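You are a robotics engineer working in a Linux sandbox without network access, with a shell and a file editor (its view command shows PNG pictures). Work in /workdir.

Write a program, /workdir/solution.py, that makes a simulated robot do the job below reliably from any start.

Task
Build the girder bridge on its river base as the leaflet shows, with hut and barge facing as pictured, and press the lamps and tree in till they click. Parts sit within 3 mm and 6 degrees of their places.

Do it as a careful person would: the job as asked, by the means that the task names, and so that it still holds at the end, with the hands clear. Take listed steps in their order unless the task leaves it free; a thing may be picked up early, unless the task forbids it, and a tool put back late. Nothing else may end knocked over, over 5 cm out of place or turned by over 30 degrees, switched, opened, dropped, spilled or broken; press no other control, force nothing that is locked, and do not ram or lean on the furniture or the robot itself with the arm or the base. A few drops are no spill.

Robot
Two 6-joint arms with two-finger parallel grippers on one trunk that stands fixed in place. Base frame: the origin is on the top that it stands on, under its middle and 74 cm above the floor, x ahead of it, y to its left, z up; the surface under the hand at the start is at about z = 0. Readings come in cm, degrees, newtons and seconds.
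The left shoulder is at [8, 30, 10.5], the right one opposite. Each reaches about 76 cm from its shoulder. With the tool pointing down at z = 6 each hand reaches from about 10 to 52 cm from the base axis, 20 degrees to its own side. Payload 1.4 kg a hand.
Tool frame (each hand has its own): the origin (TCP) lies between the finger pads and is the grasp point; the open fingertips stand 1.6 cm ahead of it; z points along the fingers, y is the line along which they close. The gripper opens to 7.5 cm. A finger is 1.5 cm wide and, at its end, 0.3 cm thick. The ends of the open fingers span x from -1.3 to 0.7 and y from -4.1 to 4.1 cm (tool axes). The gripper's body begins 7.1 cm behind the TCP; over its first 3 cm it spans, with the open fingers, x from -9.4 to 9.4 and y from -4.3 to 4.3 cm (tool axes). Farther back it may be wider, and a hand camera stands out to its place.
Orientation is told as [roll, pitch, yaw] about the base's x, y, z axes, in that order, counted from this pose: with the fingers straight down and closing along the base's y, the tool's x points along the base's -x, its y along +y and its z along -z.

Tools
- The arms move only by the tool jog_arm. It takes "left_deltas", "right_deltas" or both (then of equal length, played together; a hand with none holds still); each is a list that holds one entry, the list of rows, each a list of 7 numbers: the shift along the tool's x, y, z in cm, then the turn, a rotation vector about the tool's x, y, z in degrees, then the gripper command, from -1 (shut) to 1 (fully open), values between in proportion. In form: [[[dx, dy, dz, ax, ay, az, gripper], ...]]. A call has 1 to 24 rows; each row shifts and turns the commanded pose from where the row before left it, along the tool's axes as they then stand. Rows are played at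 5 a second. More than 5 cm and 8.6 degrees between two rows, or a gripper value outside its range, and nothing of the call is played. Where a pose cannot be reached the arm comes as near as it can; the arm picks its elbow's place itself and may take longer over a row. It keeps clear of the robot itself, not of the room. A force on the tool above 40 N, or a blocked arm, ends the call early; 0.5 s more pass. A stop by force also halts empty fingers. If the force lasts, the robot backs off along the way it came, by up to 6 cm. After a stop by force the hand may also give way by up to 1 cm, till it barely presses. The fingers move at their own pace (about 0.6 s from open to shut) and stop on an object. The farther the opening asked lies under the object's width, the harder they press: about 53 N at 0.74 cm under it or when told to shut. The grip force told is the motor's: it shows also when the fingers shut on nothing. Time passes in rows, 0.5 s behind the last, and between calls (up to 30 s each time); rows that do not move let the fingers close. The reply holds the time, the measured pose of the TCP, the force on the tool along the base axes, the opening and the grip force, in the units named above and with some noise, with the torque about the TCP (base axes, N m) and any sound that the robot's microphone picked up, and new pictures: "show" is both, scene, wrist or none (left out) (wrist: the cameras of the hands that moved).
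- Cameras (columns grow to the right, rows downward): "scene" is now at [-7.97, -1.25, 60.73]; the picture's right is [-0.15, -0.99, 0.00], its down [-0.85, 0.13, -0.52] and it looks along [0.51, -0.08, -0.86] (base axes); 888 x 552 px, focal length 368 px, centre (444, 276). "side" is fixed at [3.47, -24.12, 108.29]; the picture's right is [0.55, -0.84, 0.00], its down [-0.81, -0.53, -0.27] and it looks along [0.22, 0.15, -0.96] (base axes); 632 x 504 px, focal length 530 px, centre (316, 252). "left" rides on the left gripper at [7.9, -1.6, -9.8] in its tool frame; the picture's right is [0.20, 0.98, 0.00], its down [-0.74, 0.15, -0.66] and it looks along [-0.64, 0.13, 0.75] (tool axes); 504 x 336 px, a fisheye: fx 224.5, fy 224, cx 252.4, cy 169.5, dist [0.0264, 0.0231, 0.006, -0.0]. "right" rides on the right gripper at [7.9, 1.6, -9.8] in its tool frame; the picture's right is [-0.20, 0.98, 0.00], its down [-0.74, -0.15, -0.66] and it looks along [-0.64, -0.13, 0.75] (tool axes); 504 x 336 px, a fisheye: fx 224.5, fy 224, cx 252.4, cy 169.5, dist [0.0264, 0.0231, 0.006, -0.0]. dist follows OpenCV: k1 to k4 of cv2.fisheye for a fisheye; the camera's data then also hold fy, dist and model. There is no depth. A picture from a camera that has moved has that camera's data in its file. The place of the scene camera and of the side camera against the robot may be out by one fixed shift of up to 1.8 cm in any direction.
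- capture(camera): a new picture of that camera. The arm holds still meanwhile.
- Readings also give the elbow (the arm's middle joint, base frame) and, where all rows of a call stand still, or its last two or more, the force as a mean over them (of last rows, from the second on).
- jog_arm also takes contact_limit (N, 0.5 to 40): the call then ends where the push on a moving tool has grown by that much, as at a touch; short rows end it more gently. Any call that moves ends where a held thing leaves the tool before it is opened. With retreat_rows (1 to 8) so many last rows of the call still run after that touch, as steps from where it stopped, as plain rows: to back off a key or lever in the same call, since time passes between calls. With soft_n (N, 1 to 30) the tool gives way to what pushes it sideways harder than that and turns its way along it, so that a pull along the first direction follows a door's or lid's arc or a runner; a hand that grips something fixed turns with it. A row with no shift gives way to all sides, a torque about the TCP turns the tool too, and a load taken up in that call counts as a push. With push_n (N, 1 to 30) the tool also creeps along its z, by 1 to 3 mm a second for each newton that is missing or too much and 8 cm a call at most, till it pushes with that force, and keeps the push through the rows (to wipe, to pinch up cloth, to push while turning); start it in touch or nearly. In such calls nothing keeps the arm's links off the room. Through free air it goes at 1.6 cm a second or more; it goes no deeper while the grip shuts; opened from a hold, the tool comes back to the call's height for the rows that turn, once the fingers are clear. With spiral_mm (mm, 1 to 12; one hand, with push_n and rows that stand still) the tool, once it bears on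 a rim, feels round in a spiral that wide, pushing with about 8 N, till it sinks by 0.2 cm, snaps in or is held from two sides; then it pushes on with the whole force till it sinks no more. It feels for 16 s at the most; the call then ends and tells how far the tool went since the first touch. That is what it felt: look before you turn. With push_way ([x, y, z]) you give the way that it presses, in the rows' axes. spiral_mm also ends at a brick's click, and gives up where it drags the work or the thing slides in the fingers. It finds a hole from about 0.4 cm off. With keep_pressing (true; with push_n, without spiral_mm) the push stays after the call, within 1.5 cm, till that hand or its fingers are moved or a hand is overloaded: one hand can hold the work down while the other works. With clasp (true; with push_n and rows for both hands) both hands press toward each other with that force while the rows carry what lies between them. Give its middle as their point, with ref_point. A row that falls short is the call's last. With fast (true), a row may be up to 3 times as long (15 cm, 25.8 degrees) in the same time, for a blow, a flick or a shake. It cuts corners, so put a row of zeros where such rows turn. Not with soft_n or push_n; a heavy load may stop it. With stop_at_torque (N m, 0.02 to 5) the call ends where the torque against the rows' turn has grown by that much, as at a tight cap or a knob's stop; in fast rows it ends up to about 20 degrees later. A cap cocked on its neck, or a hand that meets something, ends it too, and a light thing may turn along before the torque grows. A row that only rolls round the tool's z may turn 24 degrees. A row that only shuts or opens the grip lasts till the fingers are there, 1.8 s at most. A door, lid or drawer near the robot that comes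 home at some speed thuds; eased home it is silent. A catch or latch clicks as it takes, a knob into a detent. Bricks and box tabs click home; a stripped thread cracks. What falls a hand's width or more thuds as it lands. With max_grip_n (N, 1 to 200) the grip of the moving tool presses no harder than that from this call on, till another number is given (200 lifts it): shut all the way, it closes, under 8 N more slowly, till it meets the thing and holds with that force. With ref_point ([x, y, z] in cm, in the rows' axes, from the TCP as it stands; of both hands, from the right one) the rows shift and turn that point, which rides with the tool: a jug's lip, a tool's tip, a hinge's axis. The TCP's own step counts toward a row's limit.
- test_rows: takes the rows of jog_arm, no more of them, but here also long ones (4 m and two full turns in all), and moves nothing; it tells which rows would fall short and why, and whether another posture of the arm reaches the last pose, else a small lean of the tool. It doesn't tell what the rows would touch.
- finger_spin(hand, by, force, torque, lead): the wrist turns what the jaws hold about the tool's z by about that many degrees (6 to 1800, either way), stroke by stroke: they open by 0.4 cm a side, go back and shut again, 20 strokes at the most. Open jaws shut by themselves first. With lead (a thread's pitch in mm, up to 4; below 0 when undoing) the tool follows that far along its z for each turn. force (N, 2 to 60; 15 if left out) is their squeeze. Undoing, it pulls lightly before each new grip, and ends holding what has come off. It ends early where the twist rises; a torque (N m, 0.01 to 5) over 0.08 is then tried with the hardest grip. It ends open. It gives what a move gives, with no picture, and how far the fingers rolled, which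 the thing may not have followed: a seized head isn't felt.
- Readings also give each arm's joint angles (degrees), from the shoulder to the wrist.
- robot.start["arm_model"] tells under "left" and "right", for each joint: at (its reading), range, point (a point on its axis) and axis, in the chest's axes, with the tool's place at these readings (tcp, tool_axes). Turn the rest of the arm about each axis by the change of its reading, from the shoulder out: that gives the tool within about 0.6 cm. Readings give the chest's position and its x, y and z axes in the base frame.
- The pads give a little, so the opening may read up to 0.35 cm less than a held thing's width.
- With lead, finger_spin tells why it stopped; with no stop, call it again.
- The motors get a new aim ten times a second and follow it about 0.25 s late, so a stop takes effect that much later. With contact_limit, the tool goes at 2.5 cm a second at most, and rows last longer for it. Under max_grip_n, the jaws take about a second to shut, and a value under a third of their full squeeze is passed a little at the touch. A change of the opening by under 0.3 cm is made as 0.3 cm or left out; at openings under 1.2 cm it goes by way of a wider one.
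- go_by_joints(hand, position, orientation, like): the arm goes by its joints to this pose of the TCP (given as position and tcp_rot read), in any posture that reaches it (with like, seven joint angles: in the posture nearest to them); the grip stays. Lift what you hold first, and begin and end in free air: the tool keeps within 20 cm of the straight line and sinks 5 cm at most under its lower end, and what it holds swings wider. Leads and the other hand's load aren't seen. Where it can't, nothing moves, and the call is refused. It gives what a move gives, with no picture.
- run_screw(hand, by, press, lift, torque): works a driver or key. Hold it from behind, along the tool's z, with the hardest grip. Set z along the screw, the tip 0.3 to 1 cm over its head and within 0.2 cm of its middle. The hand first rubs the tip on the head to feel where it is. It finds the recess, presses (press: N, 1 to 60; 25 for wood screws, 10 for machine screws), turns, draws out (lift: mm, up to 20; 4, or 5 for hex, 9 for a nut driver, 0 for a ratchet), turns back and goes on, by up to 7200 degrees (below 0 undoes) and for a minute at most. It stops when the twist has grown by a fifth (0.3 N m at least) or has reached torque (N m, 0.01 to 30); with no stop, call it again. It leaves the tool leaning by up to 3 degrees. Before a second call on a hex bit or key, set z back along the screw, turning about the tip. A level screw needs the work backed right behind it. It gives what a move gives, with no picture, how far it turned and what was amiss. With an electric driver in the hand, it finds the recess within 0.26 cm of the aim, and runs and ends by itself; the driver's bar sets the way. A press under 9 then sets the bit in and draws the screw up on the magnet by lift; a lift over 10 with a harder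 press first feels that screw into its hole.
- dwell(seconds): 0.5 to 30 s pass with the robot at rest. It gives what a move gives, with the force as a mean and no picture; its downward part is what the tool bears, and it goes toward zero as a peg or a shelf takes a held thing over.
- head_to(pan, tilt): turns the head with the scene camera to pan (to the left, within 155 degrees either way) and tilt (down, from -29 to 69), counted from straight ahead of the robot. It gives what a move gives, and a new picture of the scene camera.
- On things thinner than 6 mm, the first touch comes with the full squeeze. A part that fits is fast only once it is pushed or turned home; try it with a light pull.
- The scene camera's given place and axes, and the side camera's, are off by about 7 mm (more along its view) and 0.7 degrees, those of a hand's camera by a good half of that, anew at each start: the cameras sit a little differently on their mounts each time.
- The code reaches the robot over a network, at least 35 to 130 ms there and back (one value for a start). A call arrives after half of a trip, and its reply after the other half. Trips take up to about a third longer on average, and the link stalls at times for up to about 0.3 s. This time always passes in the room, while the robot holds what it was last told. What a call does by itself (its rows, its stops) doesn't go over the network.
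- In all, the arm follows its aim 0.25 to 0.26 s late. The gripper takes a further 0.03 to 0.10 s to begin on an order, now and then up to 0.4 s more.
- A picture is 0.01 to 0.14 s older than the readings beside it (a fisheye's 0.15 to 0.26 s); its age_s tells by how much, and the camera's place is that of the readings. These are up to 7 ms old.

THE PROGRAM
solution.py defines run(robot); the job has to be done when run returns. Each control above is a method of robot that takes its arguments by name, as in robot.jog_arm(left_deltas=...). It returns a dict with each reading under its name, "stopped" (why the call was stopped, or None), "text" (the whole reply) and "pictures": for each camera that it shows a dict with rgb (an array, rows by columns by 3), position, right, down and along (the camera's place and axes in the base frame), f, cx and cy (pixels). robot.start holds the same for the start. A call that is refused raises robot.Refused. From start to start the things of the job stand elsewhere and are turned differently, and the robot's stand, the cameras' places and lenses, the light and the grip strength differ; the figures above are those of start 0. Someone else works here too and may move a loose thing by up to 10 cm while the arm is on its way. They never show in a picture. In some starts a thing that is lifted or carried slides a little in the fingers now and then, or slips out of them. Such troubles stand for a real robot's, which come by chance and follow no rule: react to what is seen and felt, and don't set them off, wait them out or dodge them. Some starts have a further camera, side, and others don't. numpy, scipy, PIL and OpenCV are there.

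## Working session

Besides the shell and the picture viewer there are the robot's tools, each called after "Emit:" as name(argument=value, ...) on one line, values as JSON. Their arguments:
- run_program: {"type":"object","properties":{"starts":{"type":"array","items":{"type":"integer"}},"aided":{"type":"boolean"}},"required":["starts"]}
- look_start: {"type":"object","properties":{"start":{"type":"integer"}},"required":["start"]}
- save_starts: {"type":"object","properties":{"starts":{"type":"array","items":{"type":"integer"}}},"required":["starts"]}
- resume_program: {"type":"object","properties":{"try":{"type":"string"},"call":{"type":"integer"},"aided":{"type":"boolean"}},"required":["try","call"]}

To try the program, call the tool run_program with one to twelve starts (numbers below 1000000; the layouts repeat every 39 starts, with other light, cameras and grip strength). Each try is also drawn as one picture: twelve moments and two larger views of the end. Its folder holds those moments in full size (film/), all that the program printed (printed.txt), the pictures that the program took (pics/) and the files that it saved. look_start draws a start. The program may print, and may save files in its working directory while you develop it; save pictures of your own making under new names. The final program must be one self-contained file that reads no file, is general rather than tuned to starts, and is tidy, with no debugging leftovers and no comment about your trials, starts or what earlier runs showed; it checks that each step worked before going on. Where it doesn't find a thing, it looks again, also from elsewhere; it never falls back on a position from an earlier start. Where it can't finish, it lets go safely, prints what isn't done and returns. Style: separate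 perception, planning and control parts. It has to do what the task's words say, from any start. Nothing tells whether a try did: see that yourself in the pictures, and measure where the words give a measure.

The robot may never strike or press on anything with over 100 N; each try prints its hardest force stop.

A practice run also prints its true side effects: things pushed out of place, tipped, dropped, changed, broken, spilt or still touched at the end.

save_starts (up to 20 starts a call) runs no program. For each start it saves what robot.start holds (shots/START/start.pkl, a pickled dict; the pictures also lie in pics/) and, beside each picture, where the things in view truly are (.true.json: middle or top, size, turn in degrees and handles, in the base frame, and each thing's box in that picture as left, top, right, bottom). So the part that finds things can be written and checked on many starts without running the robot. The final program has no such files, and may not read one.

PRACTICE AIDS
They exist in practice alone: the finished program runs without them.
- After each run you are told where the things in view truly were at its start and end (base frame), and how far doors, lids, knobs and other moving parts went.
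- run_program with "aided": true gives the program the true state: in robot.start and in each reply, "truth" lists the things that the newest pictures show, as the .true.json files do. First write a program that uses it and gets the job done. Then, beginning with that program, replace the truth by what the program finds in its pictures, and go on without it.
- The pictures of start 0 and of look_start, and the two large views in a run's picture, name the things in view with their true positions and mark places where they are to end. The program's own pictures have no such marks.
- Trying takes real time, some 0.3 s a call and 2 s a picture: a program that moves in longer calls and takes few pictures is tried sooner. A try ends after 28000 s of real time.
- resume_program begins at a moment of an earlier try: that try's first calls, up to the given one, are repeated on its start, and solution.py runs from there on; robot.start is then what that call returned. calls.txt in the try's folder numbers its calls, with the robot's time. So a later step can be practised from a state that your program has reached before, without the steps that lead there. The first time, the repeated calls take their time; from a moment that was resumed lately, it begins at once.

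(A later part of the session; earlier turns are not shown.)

```bash
cd /workdir && cat src/c_arm.py src/c_world.py src/d_view.py
```

```text
class Arm:
    """Kinematics of one arm, with a model of how far it truly is from what its motors tell.

    The error model is a shift and turn of the arm's foot, an offset and a sag for each joint, and a shift and
    turn of the camera on its mount. It is learned from pictures of the base and of the arm's own fingers.
    """

    UPPER, FORE, KINK, WRIST = 26.4, math.hypot(24.5, 6), math.atan2(6, 24.5), 7.4
    TOOL = np.array([4.4, 0, 16.63])
    MASSES = ((1, (0, 0, 13.2), 1.2), (2, (-3, 0, 12.2), 1.0), (3, (0, 0, 2.2), 0.45), (4, (0, 0, 0), 0.4),
              (5, (-4, 0, -10), 0.8))
    FOOT, OFFSET, SAG, MOUNT = slice(0, 6), slice(6, 12), slice(12, 18), slice(18, 24)
    USUAL = np.concatenate([[0, 0, 0, 0, -DEG, 0], np.array([0, 0.6, -0.6, 0, 0, 0]) * DEG,
                            np.array([0, 0.035, 0.09, 0.25, 0.95, 1.0]) * DEG, np.zeros(6)])
    SPREAD = np.concatenate([[1.2, 1.2, 0.3], np.array([0.3, 0.4, 0.5]) * DEG,
                             np.array([0.8, 0.5, 0.5, 2, 2.5, 2]) * DEG,
                             np.array([0.01, 0.02, 0.06, 0.1, 0.3, 1.0]) * DEG, [0.4] * 3, [0.5 * DEG] * 3])

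    def __init__(self, hand, told_mount):
        self.hand, self.side, self.told_mount = hand, 1 if hand == "left" else -1, told_mount
        self.stand, self.parked = np.eye(4), np.array([85 * self.side, 12, 70, 70, 0, 0]) * DEG
        self.joints, self.gap, self.load, self.hold = np.zeros(6), WIDEST, None, np.eye(4)
        self.foot = shift(5.98, 30 * self.side + 0.01, 10.5)
        self.low = np.array([-173 if hand == "left" else -148, -88, 30, -88, -88, -118]) * DEG
        self.high = np.array([148 if hand == "left" else 173, 118, 175, 88, 88, 118]) * DEG
        self.errors = self.USUAL.copy()
        self.sightings, self.finger_sightings = [], []
        self.covariance = np.diag(self.SPREAD ** 2)

    def told_links(self, joints):
        """The frames of the six links, the last one being the tool's, for one or many sets of joint angles."""
        q = np.moveaxis(np.asarray(joints, float), -1, 0)
        steps = (turn(2, q[0]), shift(x=2) @ turn(1, q[1]), shift(z=self.UPPER) @ turn(1, q[2]),
                 shift(-6, 0, 24.5) @ turn(1, q[3]), shift(z=self.WRIST) @ turn(0, q[4]),
                 turn(2, q[5]) @ shift(*self.TOOL))
        return np.stack(list(itertools.accumulate(steps, np.matmul, initial=self.foot))[1:], axis=-3)

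    def told_tool(self, joints):
        return self.told_links(joints)[..., 5, :, :]

    def told_joints(self, tool):
        """Inverse kinematics for one or many poses; not-a-number where the pose is too far."""
        rotation = tool[..., :3, :3]
        centre = tool[..., :3, 3] - rotation @ self.TOOL - self.foot[:3, 3]
        swing = np.arctan2(centre[..., 1], centre[..., 0])
        local = turn(2, -swing)[..., :3, :3] @ rotation
        lean = -np.arcsin(np.clip(local[..., 1, 2], -1, 1))
        pitch = np.arctan2(local[..., 0, 2], local[..., 2, 2]) % (2 * math.pi)
        rest = (turn(0, -lean) @ turn(1, -pitch))[..., :3, :3] @ local
        out = np.hypot(centre[..., 0], centre[..., 1]) - 2 - self.WRIST * np.sin(pitch)
        up = centre[..., 2] - self.WRIST * np.cos(pitch)
        cosine = (out ** 2 + up ** 2 - self.UPPER ** 2 - self.FORE ** 2) / (2 * self.UPPER * self.FORE)
        elbow = np.arccos(np.where(np.abs(cosine) < 1, cosine, np.nan))
        shoulder = np.arctan2(out, up) - np.arctan2(self.FORE * np.sin(elbow), self.UPPER + self.FORE * cosine)
        return np.stack([swing, shoulder, elbow + self.KINK, pitch - shoulder - elbow - self.KINK, lean,
                         np.arctan2(rest[..., 1, 0], rest[..., 0, 0])], axis=-1)

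    def _slack(self, joints, errors):
        """True minus told joint angles."""
        links = self.told_links(joints)
        torque, weight, moment = np.zeros(np.shape(joints)), 0.0, 0.0
        for number, place, mass in self.MASSES[::-1]:
            link = links[..., number, :3, :]
            weight, moment = weight + 0.098 * mass, moment + 0.098 * mass * (link @ (*place, 1))
            lever, axis = moment - weight * link[..., 3], link[..., (2, 1, 1, 1, 0, 2)[number]]
            torque[..., number] = lever[..., 0] * axis[..., 1] - lever[..., 1] * axis[..., 0]
        return errors[self.OFFSET] + errors[self.SAG] * torque

    def _stand(self, errors):
        return self.stand @ self.foot @ twist(errors[self.FOOT]) @ inverse(self.foot)

    def links(self, joints, errors=None):
        """Where the links truly are at these told joint angles."""
        errors = self.errors if errors is None else errors
        return self._stand(errors) @ self.told_links(joints + self._slack(joints, errors))

    @property
    def tool(self):
        return self.links(self.joints)[5]

    def frames(self, joints, gap):
        """The poses of the links, the camera, the two fingers and the load for many sets of joint angles."""
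        links = self.links(joints)
        riders = links[:, 5:] @ np.array([self.mount, np.eye(4), np.eye(4), self.hold])
        riders[:, 1:3, :3, 3] += riders[:, 1:3, :3, 1] * np.reshape(gap, (-1, 1, 1)) * [[0.5], [-0.5]]
        return np.concatenate([links, riders], axis=1)

    def bodies(self, joints=None):
        return list(zip(ARM_SHAPES, self.frames(np.array([self.joints if joints is None else joints]), self.gap)[0]))

    def joints_for(self, tool):
        """The told joint angles at which the tool truly has this pose."""
        true = self.told_joints(inverse(self._stand(self.errors)) @ tool)
        return true - self._slack(true - self.errors[self.OFFSET], self.errors)

    def leeway(self, joints):
        """The angle left to the nearest joint limit."""
        return np.nan_to_num(np.minimum(joints - self.low, self.high - joints).min(axis=-1), nan=-1.0)

    @property
    def mount(self):
        return self.told_mount @ twist(self.errors[self.MOUNT])

    def _camera(self, joints, errors):
        return self.links(joints, errors)[..., 5, :, :] @ self.told_mount @ twist(errors[self.MOUNT])

    def _camera_slopes(self, joints):
        """The camera poses, and how they move in their own axes with each error."""
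        poses = self._camera(joints, self.errors)
        moved = [small_twist(inverse(poses) @ self._camera(joints, self.errors + step)) / 1e-5
                 for step in np.eye(len(self.errors)) * 1e-5]
        return poses, np.stack(moved, axis=-1)

    def camera_doubt(self):
        """The covariance of the camera's present pose in its own axes."""
        slopes = self._camera_slopes(self.joints)[1]
        return slopes @ self.covariance @ slopes.T + doubt_of(0.05, 0.1)

    def learn_camera(self, seen_pose, information):
        """Takes in where a picture shows the camera to be; information is in the camera's axes."""
        weight = np.linalg.inv(np.linalg.inv(information / 2 + np.eye(6) * 1e-3) + doubt_of(0.04, 0.06))
        self.sightings = [old for old in self.sightings if np.abs(old[0] - self.joints).max() > 4 * DEG]
        self.sightings.append((self.joints, seen_pose, weight))
        self._solve()

    def learn_mount(self, seen_mount, information):
        """Takes in where a picture shows the camera to sit against the fingers."""
        weight = np.linalg.inv(np.linalg.inv(information / 4 + np.eye(6) * 1e-3) + doubt_of(0.06, 0.15))
        self.finger_sightings.append((untwist(inverse(self.told_mount) @ seen_mount), weight))
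        self._solve()

    def _solve(self):
        """Robust least squares over all sightings."""
        for _ in range(6):
            terms = [(np.eye(24)[self.MOUNT], seen - self.errors[self.MOUNT], weight)
                     for seen, weight in self.finger_sightings]
            if self.sightings:
                joints, seen, weights = (np.array(column) for column in zip(*self.sightings))
                poses, slopes = self._camera_slopes(joints)
                terms += zip(slopes, small_twist(inverse(poses) @ seen), weights)
            information, pull = np.diag(self.SPREAD ** -2), (self.USUAL - self.errors) / self.SPREAD ** 2
            for slopes, miss, weight in terms:
                weighted = slopes.T @ weight / math.sqrt(1 + miss @ weight @ miss / 12)
                information, pull = information + weighted @ slopes, pull + weighted @ miss
            self.covariance = np.linalg.inv(information)
            step = self.covariance @ pull
            self.errors = self.errors + step
            if step @ pull < 0.3:
                break


class Part:
    """A part that has been found: slack is how far off its pose may be, seat where it has been built in."""

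    def __init__(self, kind, pose, slack):
        self.kind, self.pose, self.slack, self.seat = kind, pose, slack, None

    @property
    def centre(self):
        return apply(self.pose, self.kind.shape.centre)


class World:
    """All that is known of the room. Until the parts are found, the air just above the table counts as taken."""

    UNKNOWN = casing((300, 300, (0, 10)))

    def __init__(self, arms):
        self.arms, self.parts, self.unknown = arms, [], [(self.UNKNOWN, np.eye(4))]
        self.stand = np.eye(4)

    def fixtures(self):
        return BENCH + [(shape, self.stand @ pose) for shape, pose in STAND]

    def bodies(self, without=()):
        """Everything that shows in pictures, but for the given arms, parts and shapes."""
        return ([body for arm in self.arms if arm not in without for body in arm.bodies() if body[0] not in without]
                + [(part.kind.shape, part.pose) for part in self.parts if part not in without]
                + [body for body in self.fixtures() if body[0] not in without])

    def obstacles(self, without=(), parked=False):
        """Everything that an arm can run into, as (shape, pose, padding), with the arms as they are or parked."""
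        return ([(*body, 0.0) for body in self.fixtures() + self.unknown if body[0] not in without]
                + [(*body, 0.5) for arm in self.arms if arm not in without
                   for body in arm.bodies(arm.parked if parked else None)]
                + [(part.kind.shape, part.pose, part.slack) for part in self.parts if part not in without])

    def loose(self, kind=None):
        return [part for part in self.parts if part.seat is None and kind in (None, part.kind)]

    def seated(self, seat):
        return next((part for part in self.parts if part.seat is seat), None)

    def missing(self):
        """The kinds of which fewer have been found than the bridge needs."""
        return [kind for kind in KINDS
                if sum(part.kind is kind for part in self.parts) < sum(seat.kind is kind for seat in SEATS)]


# ======================================================================================================
# Perception
# ======================================================================================================

class View:
    """One picture with its lens and the pose from which it was taken."""

    OPPONENT = np.array([[0.58, 0.58, 0.58], [1.2, -1.2, 0.0], [0.7, 0.7, -1.4]], np.float32)

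    def __init__(self, picture):
        self.rgb = np.asarray(picture["rgb"], np.uint8)
        self.size = np.array(self.rgb.shape[1::-1])
        self.focal = np.array([picture["f"], picture.get("fy", picture["f"])], float)
        self.middle = np.array([picture["cx"], picture["cy"]], float) - 0.5
        self.fisheye = picture.get("model") == "fisheye"
        self.angles = np.linspace(0, 1.5, 1500)
        if self.fisheye:
            self.radii = self.angles * np.polyval([*picture["dist"][3::-1], 1], self.angles ** 2)
        else:
            self.radii = np.tan(self.angles)
        left, _, right = np.linalg.svd(np.array([picture["right"], picture["down"], picture["along"]], float).T)
        self.pose, self.doubt = frame(left @ right, picture["position"]), doubt_of(1.2, 0.8)
        self.kit, self.anchored = np.eye(4), False

    @property
    def eye(self):
        return self.pose[:3, 3]

    def project(self, points):
        local = (points - self.eye) @ self.pose[:3, :3]
        off_axis = np.hypot(local[..., 0], local[..., 1]) + 1e-9
        radius = np.interp(np.arctan2(off_axis, local[..., 2]), self.angles, self.radii)
        return local[..., :2] * (radius / off_axis)[..., None] * self.focal + self.middle

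    def rays(self, pixels):
        flat = (pixels - self.middle) / self.focal
        radius = np.hypot(flat[..., 0], flat[..., 1]) + 1e-9
        angle = np.interp(radius, self.radii, self.angles)
        local = np.concatenate([flat * (np.sin(angle) / radius)[..., None], np.cos(angle)[..., None]], axis=-1)
        return local @ self.pose[:3, :3].T

    def covers(self, pixels, margin=3.0):
        inside = np.all((pixels > margin) & (pixels < self.size - 1 - margin), axis=-1)
        if self.fisheye:
            inside &= np.linalg.norm(pixels - self.middle, axis=-1) < self.size[0] / 2 - margin
        return inside

    def sample(self, pixels, blur=0.0):
        image = self.rgb.astype(np.float32)
        if blur > 0:
            image = cv2.GaussianBlur(image, (0, 0), blur)
        return cv2.remap(image, pixels.astype(np.float32), None, cv2.INTER_CUBIC, borderMode=cv2.BORDER_REPLICATE)


def shade(paint, upward):
    """The colour that a paint is expected to have on a face of that slope."""
    light = np.clip(upward, 0, 1)[..., None] ** 0.8
    return COLOURS[paint, 0] * light + COLOURS[paint, 1] * (1 - light)


class Edges:
    """The visible edges of one body in one view, and how well the picture matches each at offsets across it."""

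    TAPS, REACH = 10, 16
    SMOOTH = cv2.getGaussianKernel(7, 1.35).T.astype(np.float32)

    def __init__(self, view, shape, pose, others, coarseness=1.0, most=420):
        self.step = 0.5 * coarseness
        bodies = shape.bodies(pose) + others
        self.members = len(bodies) - len(others)
        local, along = self._spread(view, shape, pose, bodies, coarseness, most)
        self.count = len(local)
        if not self.count:
            return
        pixels = view.project(apply(pose, local))
        tangent = unit(view.project(apply(pose, local + 0.01 * along)) - pixels)
        normal = np.stack([-tangent[:, 1], tangent[:, 0]], axis=1)
        expected, usable = self._expect(view, bodies, pixels, normal)
        self.count = int(usable.sum())
        if not self.count:
            return
        self.source, self.share = self.source[usable], self.share[usable]
        local, self.pixels, self.normal = local[usable], pixels[usable], normal[usable]
        self.match = self._compare(view, expected[usable], tangent[usable], coarseness)
        moved = view.project(apply(pose, local[:, None] + 0.01 * np.eye(3))) - self.pixels[:, None]
        slope = np.einsum("nij,nj->ni", moved, self.normal) / 0.01
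        self.jacobian = np.hstack([slope, np.cross(local, slope)])
        self.weight = 1 / (1 + np.bincount(self.source)[self.source] / 14)

    def _spread(self, view, shape, pose, bodies, coarseness, most):
        """Points evenly spread over the edges that the camera can see."""
        sight = apply(inverse(pose), view.eye) - shape.edges.mean(axis=1)
        facing = np.einsum("nij,nj->ni", shape.edge_normals, sight) >= 0
        sharp = np.einsum("ni,ni->n", shape.edge_normals[:, 0], shape.edge_normals[:, 1]) < 0.8
        along = shape.edges[:, 1] - shape.edges[:, 0]
        length = np.linalg.norm(np.cross(along, sight), axis=1) / np.sum(sight ** 2, axis=1) * view.focal[0]
        length = np.minimum(length, 900) * (facing.any(axis=1) & (sharp | ~facing.all(axis=1)))
        counts = np.floor(length / (3.0 * coarseness) + 0.4).astype(int)
        source = np.repeat(np.arange(len(counts)), counts)
        share = (np.arange(len(source)) - (np.cumsum(counts) - counts)[source] + 0.5) / counts[source]
        local = shape.edges[source, 0] + share[:, None] * along[source]
        points = apply(pose, local)
        keep = np.flatnonzero(view.covers(view.project(points), 3 * coarseness))
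        sight = points[keep] - view.eye
        distance = np.linalg.norm(sight, axis=1)
        keep = keep[cast(bodies, view.eye, sight / distance[:, None])[0] * (distance - 0.03) < 1]
        if len(keep) > most:
            keep = keep[np.linspace(0, len(keep) - 1, most).astype(int)]
        self.source, self.share = source[keep], share[keep]
        return local[keep], unit(along[source[keep]])

    def _expect(self, view, bodies, pixels, normal):
        """The colour steps that the body's own edges should make along a short line across each point."""
        across = (np.arange(self.TAPS) - (self.TAPS - 1) / 2) * self.step
        rays = view.rays(pixels[:, None] + across[:, None] * normal[:, None]).reshape(-1, 3)
        nearness, owner, paint, facing = cast(bodies, view.eye, rays)
        nearness, owner, paint, upward = (a.reshape(-1, self.TAPS) for a in (nearness, owner, paint, facing[:, 2]))
        own = (owner >= 0) & (owner < self.members)
        steps = np.diff(shade(paint, upward) @ View.OPPONENT.T, axis=1)
        distance = 1 / (nearness + 1e-6) - 0.25 * own
        steps *= np.where(distance[:, 1:] < distance[:, :-1], own[:, 1:], own[:, :-1])[..., None]
        usable = np.linalg.norm(steps[:, self.TAPS // 2 - 1], axis=1) > 22
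        padded = np.pad(steps, ((0, 0), (1, 1), (0, 0))).astype(np.float32)
        return cv2.filter2D(padded, -1, self.SMOOTH, borderType=cv2.BORDER_CONSTANT), usable

    def _compare(self, view, expected, tangent, coarseness):
        width = expected.shape[1]
        half = self.REACH + (width + 1) // 2
        across = (np.arange(2 * half) - half + 0.5) * self.step
        lines = self.pixels[:, None] + across[:, None] * self.normal[:, None]
        sideways = np.array([-1.0, 0, 1.0])[:, None, None, None] * coarseness * tangent[:, None]
        colours = view.sample((lines + sideways).reshape(-1, 2 * half, 2), 0.55 * math.sqrt(coarseness ** 2 - 1))
        steps = np.diff(colours.reshape(3, -1, 2 * half, 3).mean(axis=0) @ View.OPPONENT.T, axis=1)
        taper = np.hanning(width + 4)[2:-2].astype(np.float32)
        windows = np.lib.stride_tricks.sliding_window_view
        product = np.einsum("nocw,nwc->no", windows(steps, width, axis=1), expected * taper[:, None])
        seen = windows(np.sum(steps ** 2, axis=2), width, axis=1) @ taper
        wanted = (np.sum(expected ** 2, axis=2) @ taper)[:, None]
        return np.maximum(product / np.sqrt(wanted * (seen + 25 + 0.05 * wanted)), 0) ** 2

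    def score(self, twists, blur):
        """How well the picture agrees with each of many small moves of the body."""
        table = cv2.GaussianBlur(self.match, (0, 1), blur) * (1 + blur / 2.5) ** 0.8 if blur else self.match
        table = np.pad(table, ((0, 0), (1, 1)), constant_values=0.1)
        offsets = (twists @ self.jacobian.T / self.step + self.REACH + 1.5).astype(int)
        return table.ravel()[np.clip(offsets, 0, table.shape[1] - 1) + np.arange(self.count) * table.shape[1]] @ self.weight

    def peaks(self, move):
        """For each point: the offset in pixels of the nearest matching edge, and how far it is to be trusted."""
        aim = self.jacobian @ move / self.step + self.REACH
        before, here, after = self.match[:, :-2], self.match[:, 1:-1], self.match[:, 2:]
        bend = np.minimum(before + after - 2 * here, -1e-6)
        place = np.arange(1, 2 * self.REACH) + np.clip((before - after) / (2 * bend), -1, 1)
        trust = ((here >= before) & (here > after)) * here / (1 + ((place - aim[:, None]) / 1.8) ** 2) ** 2
        rows, best = np.arange(self.count), trust.argmax(axis=1)
        return (place[rows, best] - self.REACH) * self.step, trust[rows, best]


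class Fit:
    """A body's pose fitted to its edges in some views, starting from a guess and that guess's covariance.

    sights are (view, other bodies) pairs. The result has pose, information (what the pictures alone tell,
    in the body's axes), covariance, quality (0 to 1) and support (the number of edge points).
    """

    PIXEL_NOISE = 0.5

    def __init__(self, shape, guess, doubt, sights, levels=(1.0, 1.0), start=None, most=420):
        self.pose = guess if start is None else start
        self.information, self.covariance, self.quality, self.support = np.zeros((6, 6)), doubt, 0.0, 0
        self.pull = np.zeros(6)
        stiffness = np.linalg.inv(doubt)
        for number, level in enumerate(levels):
            found = [Edges(view, shape, self.pose, others, level, most) for view, others in sights]
            self.edges = [edges for edges in found if edges.count]
            self.support = sum(edges.count for edges in self.edges)
            if self.support < 6:
                self.quality = 0.0
                continue
            home = untwist(inverse(self.pose) @ guess)
            searching = number == 0 or level != levels[number - 1]
            move = self._search(home, doubt * 0.3 ** number, stiffness) if searching else np.zeros(6)
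            self.pose = self.pose @ twist(self._settle(move, home, stiffness))

    def _search(self, home, doubt, stiffness):
        """A narrowing random search for the move that suits the pictures best."""
        mean, spread = np.zeros(6), doubt
        for blur in (3.0, 2.2, 1.5, 1.0, 0.6):
            moves = mean + RANDOM.standard_normal((260, 6)) @ np.linalg.cholesky(spread).T
            moves[0], moves[1] = mean, 0
            scores = sum(edges.score(moves, blur) for edges in self.edges)
            scores -= 0.25 * np.sum((moves - home) @ stiffness * (moves - home), axis=1)
            best = moves[np.argsort(-scores)[:16]]
            mean = best[:5].mean(axis=0)
            spread = (best - mean).T @ (best - mean) / len(best) + 0.02 * spread
        return best[0]

    def _settle(self, move, home, stiffness):
        """Robust least squares on the nearest matching edges."""
        for _ in range(5):
            information, pull, agreement, total = np.zeros((6, 6)), np.zeros(6), 0.0, 0.0
            for edges in self.edges:
                offsets, trust = edges.peaks(move)
                weighted = edges.jacobian.T * (trust * edges.weight / (2 * edges.step * self.PIXEL_NOISE) ** 2)
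                information, pull = information + weighted @ edges.jacobian, pull + weighted @ offsets
                agreement, total = agreement + trust @ edges.weight, total + edges.weight.sum()
            self.covariance = np.linalg.inv(information + stiffness)
            move = self.covariance @ (pull + stiffness @ home)
        self.information, self.pull, self.quality = information, pull - information @ move, agreement / total
        return move
```

```bash
cd /workdir && cat src/e_track.py src/g_plan.py
```

```text
LANDMARKS = Group([(shape, np.eye(4)) for shape in (BASE, RACKS, BOARD)])


def carried(doubt, pose, into):
    """A covariance given in the axes of one pose, in the axes of another."""
    carry = adjoint(inverse(into) @ pose)
    return carry @ doubt @ carry.T


def blur_levels(view, doubt, pose, radius):
    """The scales, coarse to fine, at which edges must be sought for a body whose pose has this covariance."""
    reach = math.sqrt(np.trace(doubt[:3, :3]) + radius ** 2 * np.trace(doubt[3:, 3:]) / 3)
    pixels = reach / np.linalg.norm(pose[:3, 3] - view.eye) * view.focal[0]
    return (5, 3, 1.7, 1, 1) if pixels > 11 else (3, 1.7, 1, 1) if pixels > 6 else (1.7, 1, 1)


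def fit_landmarks(world, view):
    """Fits base, racks and board; the result is the identity if the view's pose is right. None if they don't show."""
    sights = [(view, world.bodies([shape for shape, _ in LANDMARKS.members]))]
    rough = math.sqrt(np.trace(view.doubt[3:, 3:]) + np.trace(view.doubt[:3, :3]) / 600) * view.focal[0] > 3.5
    fits = [Fit(LANDMARKS, np.eye(4), carried(2 * view.doubt, view.pose, np.eye(4)), sights,
                (5, 3, 1.7, 1, 1) if rough else (2, 1, 1), most=520) for _ in range(3 if rough else 1)]
    best = max(fits, key=lambda fit: fit.quality)
    return best if best.quality > (0.38 if view.fisheye else 0.3) and best.support > 120 else None


def wrist_view(world, arm, picture):
    """The view for a picture of a hand's camera. The picture also improves the model of the arm's errors."""
    view = View(picture)
    if not arm.finger_sightings:
        arm.told_mount = inverse(arm.told_tool(arm.joints)) @ view.pose
    arm.joints = arm.told_joints(view.pose @ inverse(arm.told_mount))
    view.pose, view.doubt = arm.tool @ arm.mount, arm.camera_doubt()
    if arm.load:
        arm.load.pose = arm.tool @ arm.hold
    elif len(arm.finger_sightings) < 10:
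        fingers = Group([(shape, inverse(arm.tool) @ pose) for shape, pose in arm.bodies() if shape in FINGERS])
        doubt = carried(2 * arm.covariance[Arm.MOUNT, Arm.MOUNT] + doubt_of(0.05, 0.1), view.pose, arm.tool)
        fit = Fit(fingers, arm.tool, doubt, [(view, world.bodies(FINGERS))], (4, 2, 1, 1))
        if fit.quality > 0.45:
            seen = inverse(fit.pose) @ view.pose
            arm.learn_mount(seen, adjoint(seen).T @ fit.information @ adjoint(seen))
            view.pose, view.doubt = arm.tool @ arm.mount, arm.camera_doubt()
    fit = fit_landmarks(world, view)
    if fit:
        seen = inverse(fit.pose) @ view.pose
        arm.learn_camera(seen, adjoint(seen).T @ fit.information @ adjoint(seen))
        view.pose, view.doubt = arm.tool @ arm.mount, carried(2 * fit.covariance, np.eye(4), seen)
        view.kit, view.anchored = view.pose @ inverse(seen), True
    return view


def refit_resting(world, part, view, slide=0.4, spin=5.0):
    """Measures a part that lies or stands near its known pose anew. Tells whether it was seen."""
    guess = view.kit @ part.pose
    level = any(abs(guess[2, :3] @ (rest @ twin)[2, :3]) > 0.9995 for rest in part.kind.rests
                for twin in part.kind.symmetries) and not part.kind.round
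    rise, tip = (0.08, 1.0) if level else (0.2, 3.0)
    doubt = carried(doubt_of((slide, slide, rise), (tip, tip, spin)), shift(*part.centre), guess)
    fit = fit_part(world, part, view, guess, doubt + carried(view.doubt, view.pose, guess))
    if fit.quality > 0.36:
        part.pose, part.slack = fit.pose, min(part.slack, 0.2)
    return fit.quality > 0.36


def fit_part(world, part, view, guess, doubt, tries=1):
    shape = part.kind.shape
    if part.kind.round:
        doubt = doubt * np.outer(*[(1, 1, 1, 1, 1, 0.01)] * 2)
    sights, levels = [(view, world.bodies([part]))], blur_levels(view, doubt, guess, shape.radius)
    fits = [Fit(shape, guess, doubt, sights, levels) for _ in range(tries)]
    return max(fits, key=lambda fit: fit.quality)


def refit_held(world, arm, view):
    """Measures how the part sits in the fingers, searching widely if it has slid. Tells whether it was seen."""
    guess, best = arm.tool @ arm.hold, None
    for slide, swing, tries in ((0.12, 2.5, 1), (0.45, 10, 3)):
        doubt = carried(doubt_of((slide, 0.06, slide), (1, swing, 1)), arm.tool @ shift(*FINGERTIP), guess)
        fit = fit_part(world, arm.load, view, guess, doubt, tries)
        if best is None or fit.quality > best.quality + 0.04:
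            best = fit
        if best.quality > 0.48:
            break
    if best.quality > 0.3:
        arm.load.pose, arm.hold = best.pose, inverse(arm.tool) @ best.pose
    return best.quality > 0.3


def seat_offset(world, seat, view):
    """How the seat, or the parts that carry it, lie against the plan in this view."""
    hosts = [world.seated(host) for host in seat.hosts]
    if not hosts:
        return view.kit
    guess = view.kit @ seat.pose
    carriers = Group([(host.kind.shape, inverse(seat.pose) @ host.pose) for host in hosts])
    doubt = carried(view.doubt, view.pose, guess) + doubt_of((0.07, 0.07, 0.03), (0.2, 0.2, 0.8))
    fit = Fit(carriers, guess, doubt, [(view, world.bodies(hosts))], (1.5, 1, 1))
    return fit.pose @ inverse(seat.pose) if fit.quality > 0.36 and fit.support > 40 else view.kit


# ======================================================================================================
# Planning
# ======================================================================================================

UP = np.array([0.0, 0.0, 1.0])
JOINT_REACH = np.array([45, 45, 35, 22, 17, 11])
TRANSIT_ROOM = 2.0
TUCKED = np.array([(-15, 70, 80, 0), (-45, 125, 80, 0)]) * DEG


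def finger_skin(side):
    points = []
    for z in (1.55, 1.2, 0.8, 0.4, -0.1, -0.6, -1.2, -1.8, -2.5, -3.2, -4, -4.7, -6):
        rear, *faces = (np.interp(-z, -FINGER_SECTIONS[:, 0], column) for column in FINGER_SECTIONS.T[1:])
        points += [(x, side * y, z) for x in np.linspace(rear, FINGER_FRONT, int(4.6 - 0.9 * z)) for y in faces]
    return np.array(points)


class Probe:
    """Points on moving bodies, in small clusters. Each group is a frame's number, the room it wants, and points."""

    SIZE = 24

    def __init__(self, groups):
        clusters = [(number, room, cluster) for number, room, points in groups for cluster in self._split(points)]
        self.frames, self.room, points = (np.array(column) for column in zip(*clusters))
        self.centres = (points.min(axis=1) + points.max(axis=1)) / 2
        self.radii = np.linalg.norm(points - self.centres[:, None], axis=2).max(axis=1) + self.room
        self.points = np.swapaxes(points, 1, 2).astype(np.float32)

    def _split(self, points):
        if len(points) <= self.SIZE:
            return [np.resize(points, (self.SIZE, 3))]
        ordered = points[np.argsort(points[:, np.ptp(points, axis=0).argmax()])]
        return [cluster for half in np.array_split(ordered, 2) for cluster in self._split(half)]


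@functools.cache
def arm_probe(load=None, links=True):
    """The probe for the frames of Arm.frames, with a part of the given kind in the hand."""
    groups = [(5, 0.2, skin(LINKS[5], 1.5)), (6, 0.3, skin(CAMERA, 1.3)), (7, 0, finger_skin(1)),
              (8, 0, finger_skin(-1))]
    if links:
        groups += [(number, 0.4, skin(LINKS[number], 3.2)) for number in (2, 3, 4)]
        groups.append((1, 0.4, np.array([point for point in skin(LINKS[1], 3.2) if point[2] > 8])))
    return Probe(groups + ([(9, 0, skin(load.shape, 1.0))] if load else []))


@functools.cache
def hand_corners(load=None):
    tips = lattice([0], [0], [1.5])
    return Probe([(5, 0, skin(LINKS[5], 20)), (6, 0, skin(CAMERA, 20)), (7, 0, tips), (8, 0, tips)]
                 + ([(9, 0.5, skin(load.shape, 4))] if load else []))


class Space:
    """Obstacles as boxes, from (shape, pose, padding) triples."""

    def __init__(self, obstacles):
        poses = np.array([pose for shape, pose, _ in obstacles for _ in shape.boxes])
        boxes = np.vstack([shape.boxes for shape, _, _ in obstacles])
        self.padding = np.array([padding for shape, _, padding in obstacles for _ in shape.boxes])
        self.halves = (np.ptp(boxes, axis=1) / 2).astype(np.float32)
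        poses[:, :3, 3] = apply(poses, boxes.mean(axis=1, keepdims=True))[:, 0]
        self.inverses, self.centres = inverse(poses)[:, :3].astype(np.float32), poses[:, :3, 3].astype(np.float32)
        extents = np.einsum("nij,nj->ni", np.abs(poses[:, :3, :3]), self.halves) + self.padding[:, None]
        self.extents = extents.astype(np.float32)

    def clearance(self, probe, frames, enough):
        """For each set of frames the room around the probe, told exactly only up to enough."""
        frames = frames.astype(np.float32)
        centres = apply(frames[:, probe.frames], probe.centres[:, None])[:, :, 0].astype(np.float32)
        reach = (probe.radii + enough).astype(np.float32)
        middle, span = (centres.max(axis=0) + centres.min(axis=0)) / 2, np.ptp(centres, axis=0) / 2
        apart = np.abs(middle[:, None] - self.centres) - span[:, None] - self.extents
        cluster, box = np.nonzero(apart.max(axis=2) < reach[:, None])
        apart = np.abs(centres[:, cluster] - self.centres[box]) - self.extents[box]
        case, pair = np.nonzero(functools.reduce(np.maximum, np.moveaxis(apart, 2, 0)) < reach[cluster])
        cluster, box = cluster[pair], box[pair]
        relative = self.inverses[box] @ frames[case, probe.frames[cluster]]
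        beyond = np.abs(relative[:, :, :3] @ probe.points[cluster] + relative[:, :, 3:]) - self.halves[box, :, None]
        outside = np.sqrt(np.sum(np.maximum(beyond, 0) ** 2, axis=1).min(axis=1))
        distance = outside + np.minimum(beyond.max(axis=1).min(axis=1), 0) - self.padding[box] - probe.room[cluster]
        room = np.full(len(frames), float(enough))
        np.minimum.at(room, case, distance)
        return room


OWN_LINKS = [Space([(shape, np.eye(4), 0.0)]) for shape in LINKS[:3]]


def arm_room(space, frames, load=None, enough=TRANSIT_ROOM):
    """The room between an arm and the obstacles, or between its hand and its own links."""
    room = space.clearance(arm_probe(load), frames, enough)
    for number, link in enumerate(OWN_LINKS):
        room = np.minimum(room, link.clearance(hand_corners(load), inverse(frames[:, [number]]) @ frames, enough))
    return room


def joint_distance(first, second):
    """Roughly how far the hand travels between two sets of joint angles."""
    return np.linalg.norm((first - second) * JOINT_REACH, axis=-1)


def cheapest_route(costs, goals):
    """The route from node 0 to the nearest goal (None if there is none), and each node's cost to that goal."""
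    remaining, following, _ = dijkstra(costs, False, goals, return_predecessors=True, min_only=True)
    route = [0]
    while following[route[-1]] >= 0:
        route.append(following[route[-1]])
    return (route if np.isfinite(remaining[0]) else None), remaining


def plan_path(world, arm, goal, gap):
    """Joint angles to pass on a free way to the goal, from a roadmap that is examined only where it is used."""
    space, load = Space(world.obstacles([arm, arm.load])), arm.load and arm.load.kind
    ends = np.array([arm.joints, goal])
    end_room = arm_room(space, arm.frames(ends, gap), load)

    def free(joints):
        near_ends = np.minimum(end_room, 0.7 * end_room) - 0.05 + 0.1 * joint_distance(joints[:, None], ends)
        wanted = np.minimum(near_ends.min(axis=1), TRANSIT_ROOM - 0.01)
        return arm_room(space, arm.frames(joints, gap), load) > wanted

    nodes, verdicts = ends, {}
    for attempt in range(9):
        costs = joint_distance(nodes[:, None], nodes) + 12
        while True:
            for (a, b), verdict in verdicts.items():
                if not verdict:
                    costs[a, b] = costs[b, a] = np.inf
            route = cheapest_route(costs, [1])[0]
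            if route is None or len(verdicts) > 45 * (attempt + 1):
                break
            for a, b in itertools.pairwise(route):
                if (a, b) not in verdicts:
                    shares = (1 - np.cos(np.linspace(0, math.pi, int(costs[a, b] / 1.8)))) / 2
                    verdicts[a, b] = free(nodes[a] + shares[:, None] * (nodes[b] - nodes[a])).all()
                if not verdicts[a, b]:
                    break
            else:
                return nodes[route]
        near = arm.links(ends[np.arange(16) % 2])[:, 5]
        near[:, :3, 3] += RANDOM.uniform(3, 14, (16, 1)) * (UP + RANDOM.normal(0, 0.2 + 0.1 * attempt, (16, 3)))
        between = ends[0] + RANDOM.uniform(0, 1, (16, 1)) * (ends[1] - ends[0])
        between[:, 1:5] += RANDOM.uniform(0.2, 1, (16, 1)) * (TUCKED[np.arange(16) % 2] - between[:, 1:5])
        fresh = np.vstack([arm.joints_for(near), between + RANDOM.normal(0, 0.05 + 0.05 * attempt, (16, 6))])
        fresh = np.clip(fresh[np.isfinite(fresh).all(axis=1)], arm.low + 3 * DEG, arm.high - 3 * DEG)
        nodes = np.vstack([nodes, fresh[free(fresh)]])
    return None


def plan_views(world, arm, target, distances, without=(), unlike=()):
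    """Joint angles, best first, at which the hand's camera sees the target, if possible not from the given eyes."""
    azimuth, elevation, roll, distance = lattice(np.arange(16) * 22.5 * DEG, np.array([35, 48, 60, 75]) * DEG,
                                                 np.arange(-3, 4) * 20 * DEG, distances).T
    cameras = turn(2, azimuth) @ turn(0, -90 * DEG - elevation) @ turn(2, roll)
    sight = cameras[:, :3, 2].copy()
    cameras[:, :3, 3] = target - sight * distance[:, None]
    joints = arm.joints_for(cameras @ turn(0, -14 * DEG) @ inverse(arm.mount))
    costs = 0.1 * distance + 0.012 * joint_distance(joints, arm.joints) + 2 * np.abs(elevation - 55 * DEG)
    for eye in unlike:
        costs += 4 * np.maximum(sight @ unit(target - eye), 0) ** 8
    chosen = np.flatnonzero(arm.leeway(joints) > 6 * DEG)
    chosen = chosen[np.argsort(costs[chosen])]
    space, bodies = Space(world.obstacles([arm, arm.load], parked=True)), world.bodies([*world.arms, *without])
    for start in range(0, len(chosen), 60):
        batch = chosen[start:start + 60]
        in_view = cast(bodies, target, -sight[batch])[0] * distance[batch] < 1
        room = arm_room(space, arm.frames(joints[batch], WIDEST), arm.load and arm.load.kind)
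        for number in batch[in_view & (room > 1.8)]:
            yield costs[number], joints[number]


def hand_frames(arm, tools, gaps):
    """Like Arm.frames for the hand alone, from tool poses."""
    frames = arm.frames(np.tile(arm.joints, (len(tools), 1)), gaps)
    return tools[:, None] @ inverse(frames[:, 5:6]) @ frames


@functools.cache
def grasps_of(kind):
    """All ways to hold a kind of part: the tool's poses in its frame, the widths, and a cost for each."""
    poses, widths, costs = [], [], []
    for axis, faces, cost, points in kind.grips:
        for point, sign, angle in itertools.product(points, (1, -1), np.arange(36) * 10 * DEG):
< truncated lines 288-323 >
...t there.

    reach is the tool's pose against the resting part, grasp that against the held part, and away the way that the
    open hand goes back.
    """

    def __init__(self, arm, rest, tool, grasp, width, gap, away, in_air=False):
        self.arm, self.rest, self.tool, self.reach, self.grasp = arm, rest, tool, inverse(rest) @ tool, grasp
        self.width, self.gap, self.away, self.in_air = width, gap, away, in_air


def posture_costs(arm, tools):
    """How awkward tool poses are for an arm; infinite where it cannot take them."""
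    joints = arm.joints_for(tools)
    leeway = arm.leeway(joints) / DEG
    overlook = tools[:, 2, :3] @ unit(arm.mount[:3, 3])
    costs = (0.2 + (np.maximum(14 - leeway, 0) / 9) ** 2 + 1.5 * (1 + tools[:, 2, 2])
             + 3 * np.maximum(0.5 - overlook, 0) + 0.3 * joints[:, 4] ** 2)
    return np.where(leeway > 3, costs, np.inf)


class Transfer:
    """Finds the cheapest chain of stances that brings a part to one of the goal poses.

    The graph has a node for each stop (a pose in which the part rests) and for each hold (an arm with a grasp).
    Stops link the holds that work there, and holds of different arms are linked by hand-overs in the air.
    Links are first priced by the arm's posture alone and examined only when the cheapest route uses them.
    """

    HANDOVER, BATCH = 10.0, 32

    def __init__(self, world, part, goals, stopovers=(), skew=False, handovers=False, shunned=()):
        self.world, self.part, self.goals = world, part, list(range(1, len(goals) + 1))
        self.spaces = {arm: Space(world.obstacles([arm, part], parked=True)) for arm in world.arms}
        self.itself = Space([(part.kind.shape, np.eye(4), 0.0)])
        self.grasps, self.widths, self.grasp_costs = grasps_of(part.kind)
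        holder = next((arm for arm in world.arms if arm.load is part), None)
        if holder:
            self.grasps = np.concatenate([self.grasps, [inverse(holder.hold)]])
            self.widths, self.grasp_costs = np.append(self.widths, holder.gap + 0.2), np.append(self.grasp_costs, 0)
        self.count = len(self.grasps)
        self.stops = [Stop(part.kind, part.pose, skew=skew), *goals, *stopovers]
        for stop in self.stops:
            stop.costs = np.hstack([self._estimate(stop, arm, shunned) for arm in world.arms])
            stop.examined = np.zeros(stop.costs.shape, bool)
        if holder:
            self.stops[0].costs[:], self.stops[0].examined[:] = np.inf, True
            self.stops[0].costs[0, (world.arms.index(holder) + 1) * self.count - 1] = 0.1
        self.passes, self.meetings = self._estimate_passes() if handovers else np.zeros((0, 0)), {}
        self.cost, self.chain = self._solve()

    def _estimate(self, stop, arm, shunned):
        corners = apply(self.grasps, np.vstack([lattice((-9.5, 0), (-4.3, 4.3), [-7]), arm.mount[:3, 3]]))
        variant, grasp = np.nonzero((corners @ stop.rests[:, 2, :3].T + stop.rests[:, 2, 3]).min(axis=1).T > 0.3)
        tools = stop.tools(variant, self.grasps[grasp])
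        costs = np.full((len(stop.rests), self.count), np.inf, np.float32)
        costs[variant, grasp] = posture_costs(arm, tools) + 0.7 * self.grasp_costs[grasp] + stop.extra[variant]
        for tool in (tool for other_arm, tool in shunned if other_arm is arm):
            apart = angle_between(tools, tool) / (35 * DEG) + np.linalg.norm((tools - tool)[:, :3, 3], axis=1) / 4
            costs[variant, grasp] += 4 * np.maximum(1 - apart, 0)
        return costs

    def _estimate_passes(self):
        tips, ahead = apply(self.grasps, [FINGERTIP])[:, 0], self.grasps[:, :3, 2]
        likely = (ahead @ ahead.T < 0.1) & (np.linalg.norm(tips[:, None] - tips, axis=2) > 1.5)
        onward = np.einsum("abi,ai->ab", tips - tips[:, None], ahead) > -0.5
        return np.where(likely & onward & onward.T, self.HANDOVER + 1 + ahead @ ahead.T, np.inf)

    def _solve(self):
        first_hold = len(self.stops)
        links = np.array([stop.costs.min(axis=0) for stop in self.stops])
        for _ in range(120):
            (stops, holds), (left, right) = np.nonzero(np.isfinite(links)), np.nonzero(np.isfinite(self.passes))
            ends = np.append(stops, first_hold + left), first_hold + np.append(holds, self.count + right)
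            graph = csr_array((np.append(links[stops, holds], self.passes[left, right]), ends),
                              shape=(first_hold + 2 * self.count,) * 2)
            route, remaining = cheapest_route(graph, self.goals)
            if route is None:
                break
            spent, chain, sound = dijkstra(graph, False, 0), [], True
            for a, b in itertools.pairwise(route):
                number, hold = min(a, b), max(a, b) - first_hold
                if number >= first_hold:
                    pair = number - first_hold, hold - self.count
                    if pair not in self.meetings and sound:
                        self._examine_pass(*pair)
                        sound = False
                    chain += self.meetings.get(pair, [])[::1 if a < b else -1]
                    continue
                stop = self.stops[number]
                link = stop.costs[:, hold].argmin(), hold
                if not stop.examined[link]:
                    self._examine_stop(stop, np.minimum(spent[number] + remaining, remaining[number] + spent)[first_hold:])
                    links[number], sound = stop.costs.min(axis=0), False
                chain.append(stop.stances.get(link))
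            if sound:
                return remaining[0], chain
        return np.inf, None

    def _examine_stop(self, stop, further_costs):
        """Examines the most promising stances at a stop: the grip, the lift and the open hand's way back."""
        promise = np.where(stop.examined, np.inf, stop.costs + further_costs)
        best = np.argsort(promise, axis=None)[:min(self.BATCH, np.isfinite(promise).sum())]
        all_variants, all_holds = np.unravel_index(best, promise.shape)
        stop.examined[all_variants, all_holds] = True
        for side in np.unique(all_holds // self.count):
            arm, chosen = self.world.arms[side], all_holds // self.count == side
            variants, holds = all_variants[chosen], all_holds[chosen]
            grasps, widths = self.grasps[holds % self.count], self.widths[holds % self.count]
            tools, gaps = stop.tools(variants, grasps), np.minimum(widths + stop.spares[variants], WIDEST)
            room = self._room(arm, tools, gaps, np.tile(self.part.kind.lift * UP, (len(holds), 1)), (0, 0.5, 1))
            aways, away_room = self._ways_back(arm, tools, gaps, stop.rests[variants], room > 0.03)
            extra = 2 * (1 - room) ** 2 + 6 * np.maximum(0.4 - away_room, 0)
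            stop.costs[variants, holds] += np.where(np.minimum(room, away_room) > 0.03, extra, np.inf)
            for variant, hold, *details in zip(variants, holds, tools, grasps, widths, gaps, aways):
                stop.stances[variant, hold] = Stance(arm, stop.rests[variant], *details)

    def _ways_back(self, arm, tools, gaps, rests, wanted):
        """The best straight way off the part for each tool pose, backward, upward or between, and its room."""
        aways, room = np.zeros((len(tools), 3)), np.full(len(tools), -1.0)
        beyond = apply(rests, self.part.kind.shape.points) - apply(tools, [FINGERTIP])
        for rise in (0, 0.5, 1):
            cases = np.flatnonzero(wanted & (room < 0.4))
            if len(cases):
                ways = unit(rise * UP - (1 - rise) * tools[cases, :3, 2])
                ways *= np.clip(np.einsum("npi,ni->np", beyond[cases], ways).max(axis=1) + 1.8, 2.5, 8)[:, None]
                found = self._room(arm, tools[cases], gaps[cases], ways, (0, 0.3, 0.65, 1), rests[cases])
                better = found > room[cases]
                aways[cases[better]], room[cases[better]] = ways[better], found[better]
        return aways, room

    def _room(self, arm, tools, gaps, ways, shares, part_poses=None):
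        """The least room of an open hand on straight ways, with the part as an obstacle if its poses are given."""
        moved = np.repeat(tools, len(shares), axis=0)
        moved[:, :3, 3] += (ways[:, None] * np.array(shares)[:, None]).reshape(-1, 3)
        joints = arm.joints_for(moved)
        frames = arm.frames(np.nan_to_num(joints), np.repeat(gaps, len(shares)))
        room = np.where(arm.leeway(joints) > 2 * DEG, arm_room(self.spaces[arm], frames, None, 1.0), -1)
        if part_poses is not None:
            local = np.repeat(inverse(part_poses), len(shares), axis=0)[:, None] @ frames
            room = np.minimum(room, self.itself.clearance(arm_probe(None, False), local, 1.0))
        return room.reshape(len(tools), -1).min(axis=1)

    def _hand_room(self, side, grasp):
        """The room between one arm's hand in a grasp and the other's hand on its way into each grasp."""
        gaps = np.minimum(self.widths + 1.6, WIDEST)
        frames = hand_frames(self.world.arms[side], self.grasps[[grasp] * 2], [gaps[grasp], self.widths[grasp]])
        hand = Space([(shape, pose, 0.0) for poses in frames for shape, pose in zip(ARM_SHAPES[5:], poses[5:])])
        other = self.world.arms[1 - side]
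        return np.min([hand.clearance(arm_probe(None, False), hand_frames(other, self.grasps @ shift(z=-back), gaps), 1.0)
                       for back in (0, 2.5, 5)], axis=0)

    def _examine_pass(self, left, right):
        """Looks for a pose in the air in which both arms can hold the part with these grasps."""
        self.passes[left, self._hand_room(0, left) < 0.45] = np.inf
        self.passes[self._hand_room(1, right) < 0.45, right] = np.inf
        estimate, self.passes[left, right] = self.passes[left, right], np.inf
        if not np.isfinite(estimate):
            return
        angles = RANDOM.uniform(-math.pi, math.pi, (3, 3000))
        poses = turn(2, angles[0]) @ turn(1, np.arccos(angles[1] / math.pi)) @ turn(2, angles[2])
        poses[:, :3, 3] = apply(self.world.stand, RANDOM.uniform((16, -14, 18), (42, 14, 38), (3000, 3)))
        holds = list(zip(self.world.arms, (left, right)))
        leeway = np.min([arm.leeway(arm.joints_for(poses @ self.grasps[grasp])) for arm, grasp in holds], axis=0)
        for number in np.argsort(-leeway)[:min(12, np.sum(leeway > 8 * DEG))]:
            pose, stances = poses[number], []
            for arm, grasp in holds:
                tool, width = pose @ self.grasps[grasp], self.widths[grasp]
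                stances.append(Stance(arm, pose, tool, self.grasps[grasp], width, min(width + 1.6, WIDEST),
                                      -5.5 * tool[:3, 2], True))
            if all(self._room(s.arm, s.tool[None], [s.gap], s.away[None], (0, 0.3, 0.6, 1), pose[None]) > 0.3
                   for s in stances) and self._arms_apart(stances):
                self.passes[left, right] = estimate + max(0, 1 - leeway[number] / (20 * DEG))
                self.meetings[left, right] = stances
                return

    def _arms_apart(self, stances):
        """Whether each arm keeps well away from the room and from the links behind the other's hand."""
        frames = [s.arm.frames(s.arm.joints_for(s.tool)[None], s.gap) for s in stances]
        links = [Space([(shape, pose, 0.0) for shape, pose in zip(LINKS[:5], poses[0])]) for poses in frames]
        return all(other.clearance(arm_probe(), own, 3) > 2.2 and arm_room(self.spaces[stance.arm], own) > 1.9
                   for stance, own, other in zip(stances, frames, links[::-1]))


def stopovers(world, part, spots=8, yaws=8):
    """Stops at which the part can be left for a while: free slots for a girder, else free level ground."""
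    if part.kind in GIRDERS:
        slots = RACK_SLOTS + [seat.pose for seat in SEATS if seat.kind in GIRDERS and world.seated(seat.hosts[0])]
        others = np.array([other.pose[:3, 3] for other in world.parts if other is not part] + [99 * UP])
        return [Stop(part.kind, slot, 3.0, 1.1) for slot in slots if np.linalg.norm(others - slot[:3, 3], axis=1).min() > 1.8]
    radius = part.kind.shape.radius
    places = lattice(np.arange(-44, 8, 2.5), np.arange(-46, 52, 2.5))
    heights = np.array([ground_height(*(places + corner).T) for corner in lattice(*[(-radius, radius)] * 2)])
    places = np.column_stack([places, heights[0]])[(np.ptp(heights, axis=0) == 0) & (heights[0] <= BOARD_TOP)]
    places = places[np.all((places[:, :2] > np.array([TABLE.low[0], CABLES_Y]) + radius)
                           & (places[:, :2] < TABLE.high[:2] - radius - 2), axis=1)]
    frames = np.array([[shift(*place)] for place in places])
    room = Space(world.obstacles([*world.arms, part, TABLE, BOARD])).clearance(Probe([(0, 0, [UP])]), frames, radius + 6)
    reaches = np.array([np.linalg.norm(places[:, :2] - (arm.stand @ arm.foot)[:2, 3], axis=1) for arm in world.arms])
    merit = room - 0.1 * reaches.max(axis=0) - 0.1 * np.abs(reaches - 40).min(axis=0)
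    merit[(room < radius + 1) | (apply(inverse(world.stand), places)[:, 0] < 11)] = -np.inf
    poses = []
    for _ in range(spots):
        if np.isfinite(merit.max()):
            place = places[merit.argmax()]
            merit[np.linalg.norm(places - place, axis=1) < 9] = -np.inf
            turns = turn(2, RANDOM.uniform(0, 1) + np.arange(yaws) * 2 * math.pi / yaws)
            poses += [shift(*place) @ yaw @ rest for rest in part.kind.steady_rests for yaw in turns]
    return [Stop(part.kind, pose, 2.5) for pose in poses]


def plan_transfer(world, seat, parts, shunned):
    """The best transfer of one of the parts to the seat; harder means are tried only if the simple ones are poor."""
    best = None
    for good_enough, roundabout, handovers in ((5.5, False, False), (20, True, False), (np.inf, True, True)):
        for part in parts:
            transfer = Transfer(world, part, [Stop(part.kind, seat.pose, spare=0.9)],
                                stopovers(world, part) if roundabout else (),
                                roundabout and part.kind not in GIRDERS, handovers, shunned)
            if transfer.chain and (best is None or transfer.cost < best.cost):
                best = transfer
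        if best and best.cost < good_enough:
            break
    return best


def plan_clearing(world, places, keep, shunned):
    """A transfer that takes the loose part nearest to some crowded places well away from them."""
    def distance(point):
        return np.linalg.norm(np.array(places) - point, axis=1).min()

    for part in sorted(world.loose(), key=lambda other: distance(other.centre)):
        if part not in keep and distance(part.centre) < 17 and part.kind not in GIRDERS:
            goals = [stop for stop in stopovers(world, part, 12) if distance(stop.rests[0, :3, 3]) > 19]
            transfer = goals and Transfer(world, part, goals, (), True, False, shunned)
            if transfer and transfer.chain:
                return transfer
    return None
```

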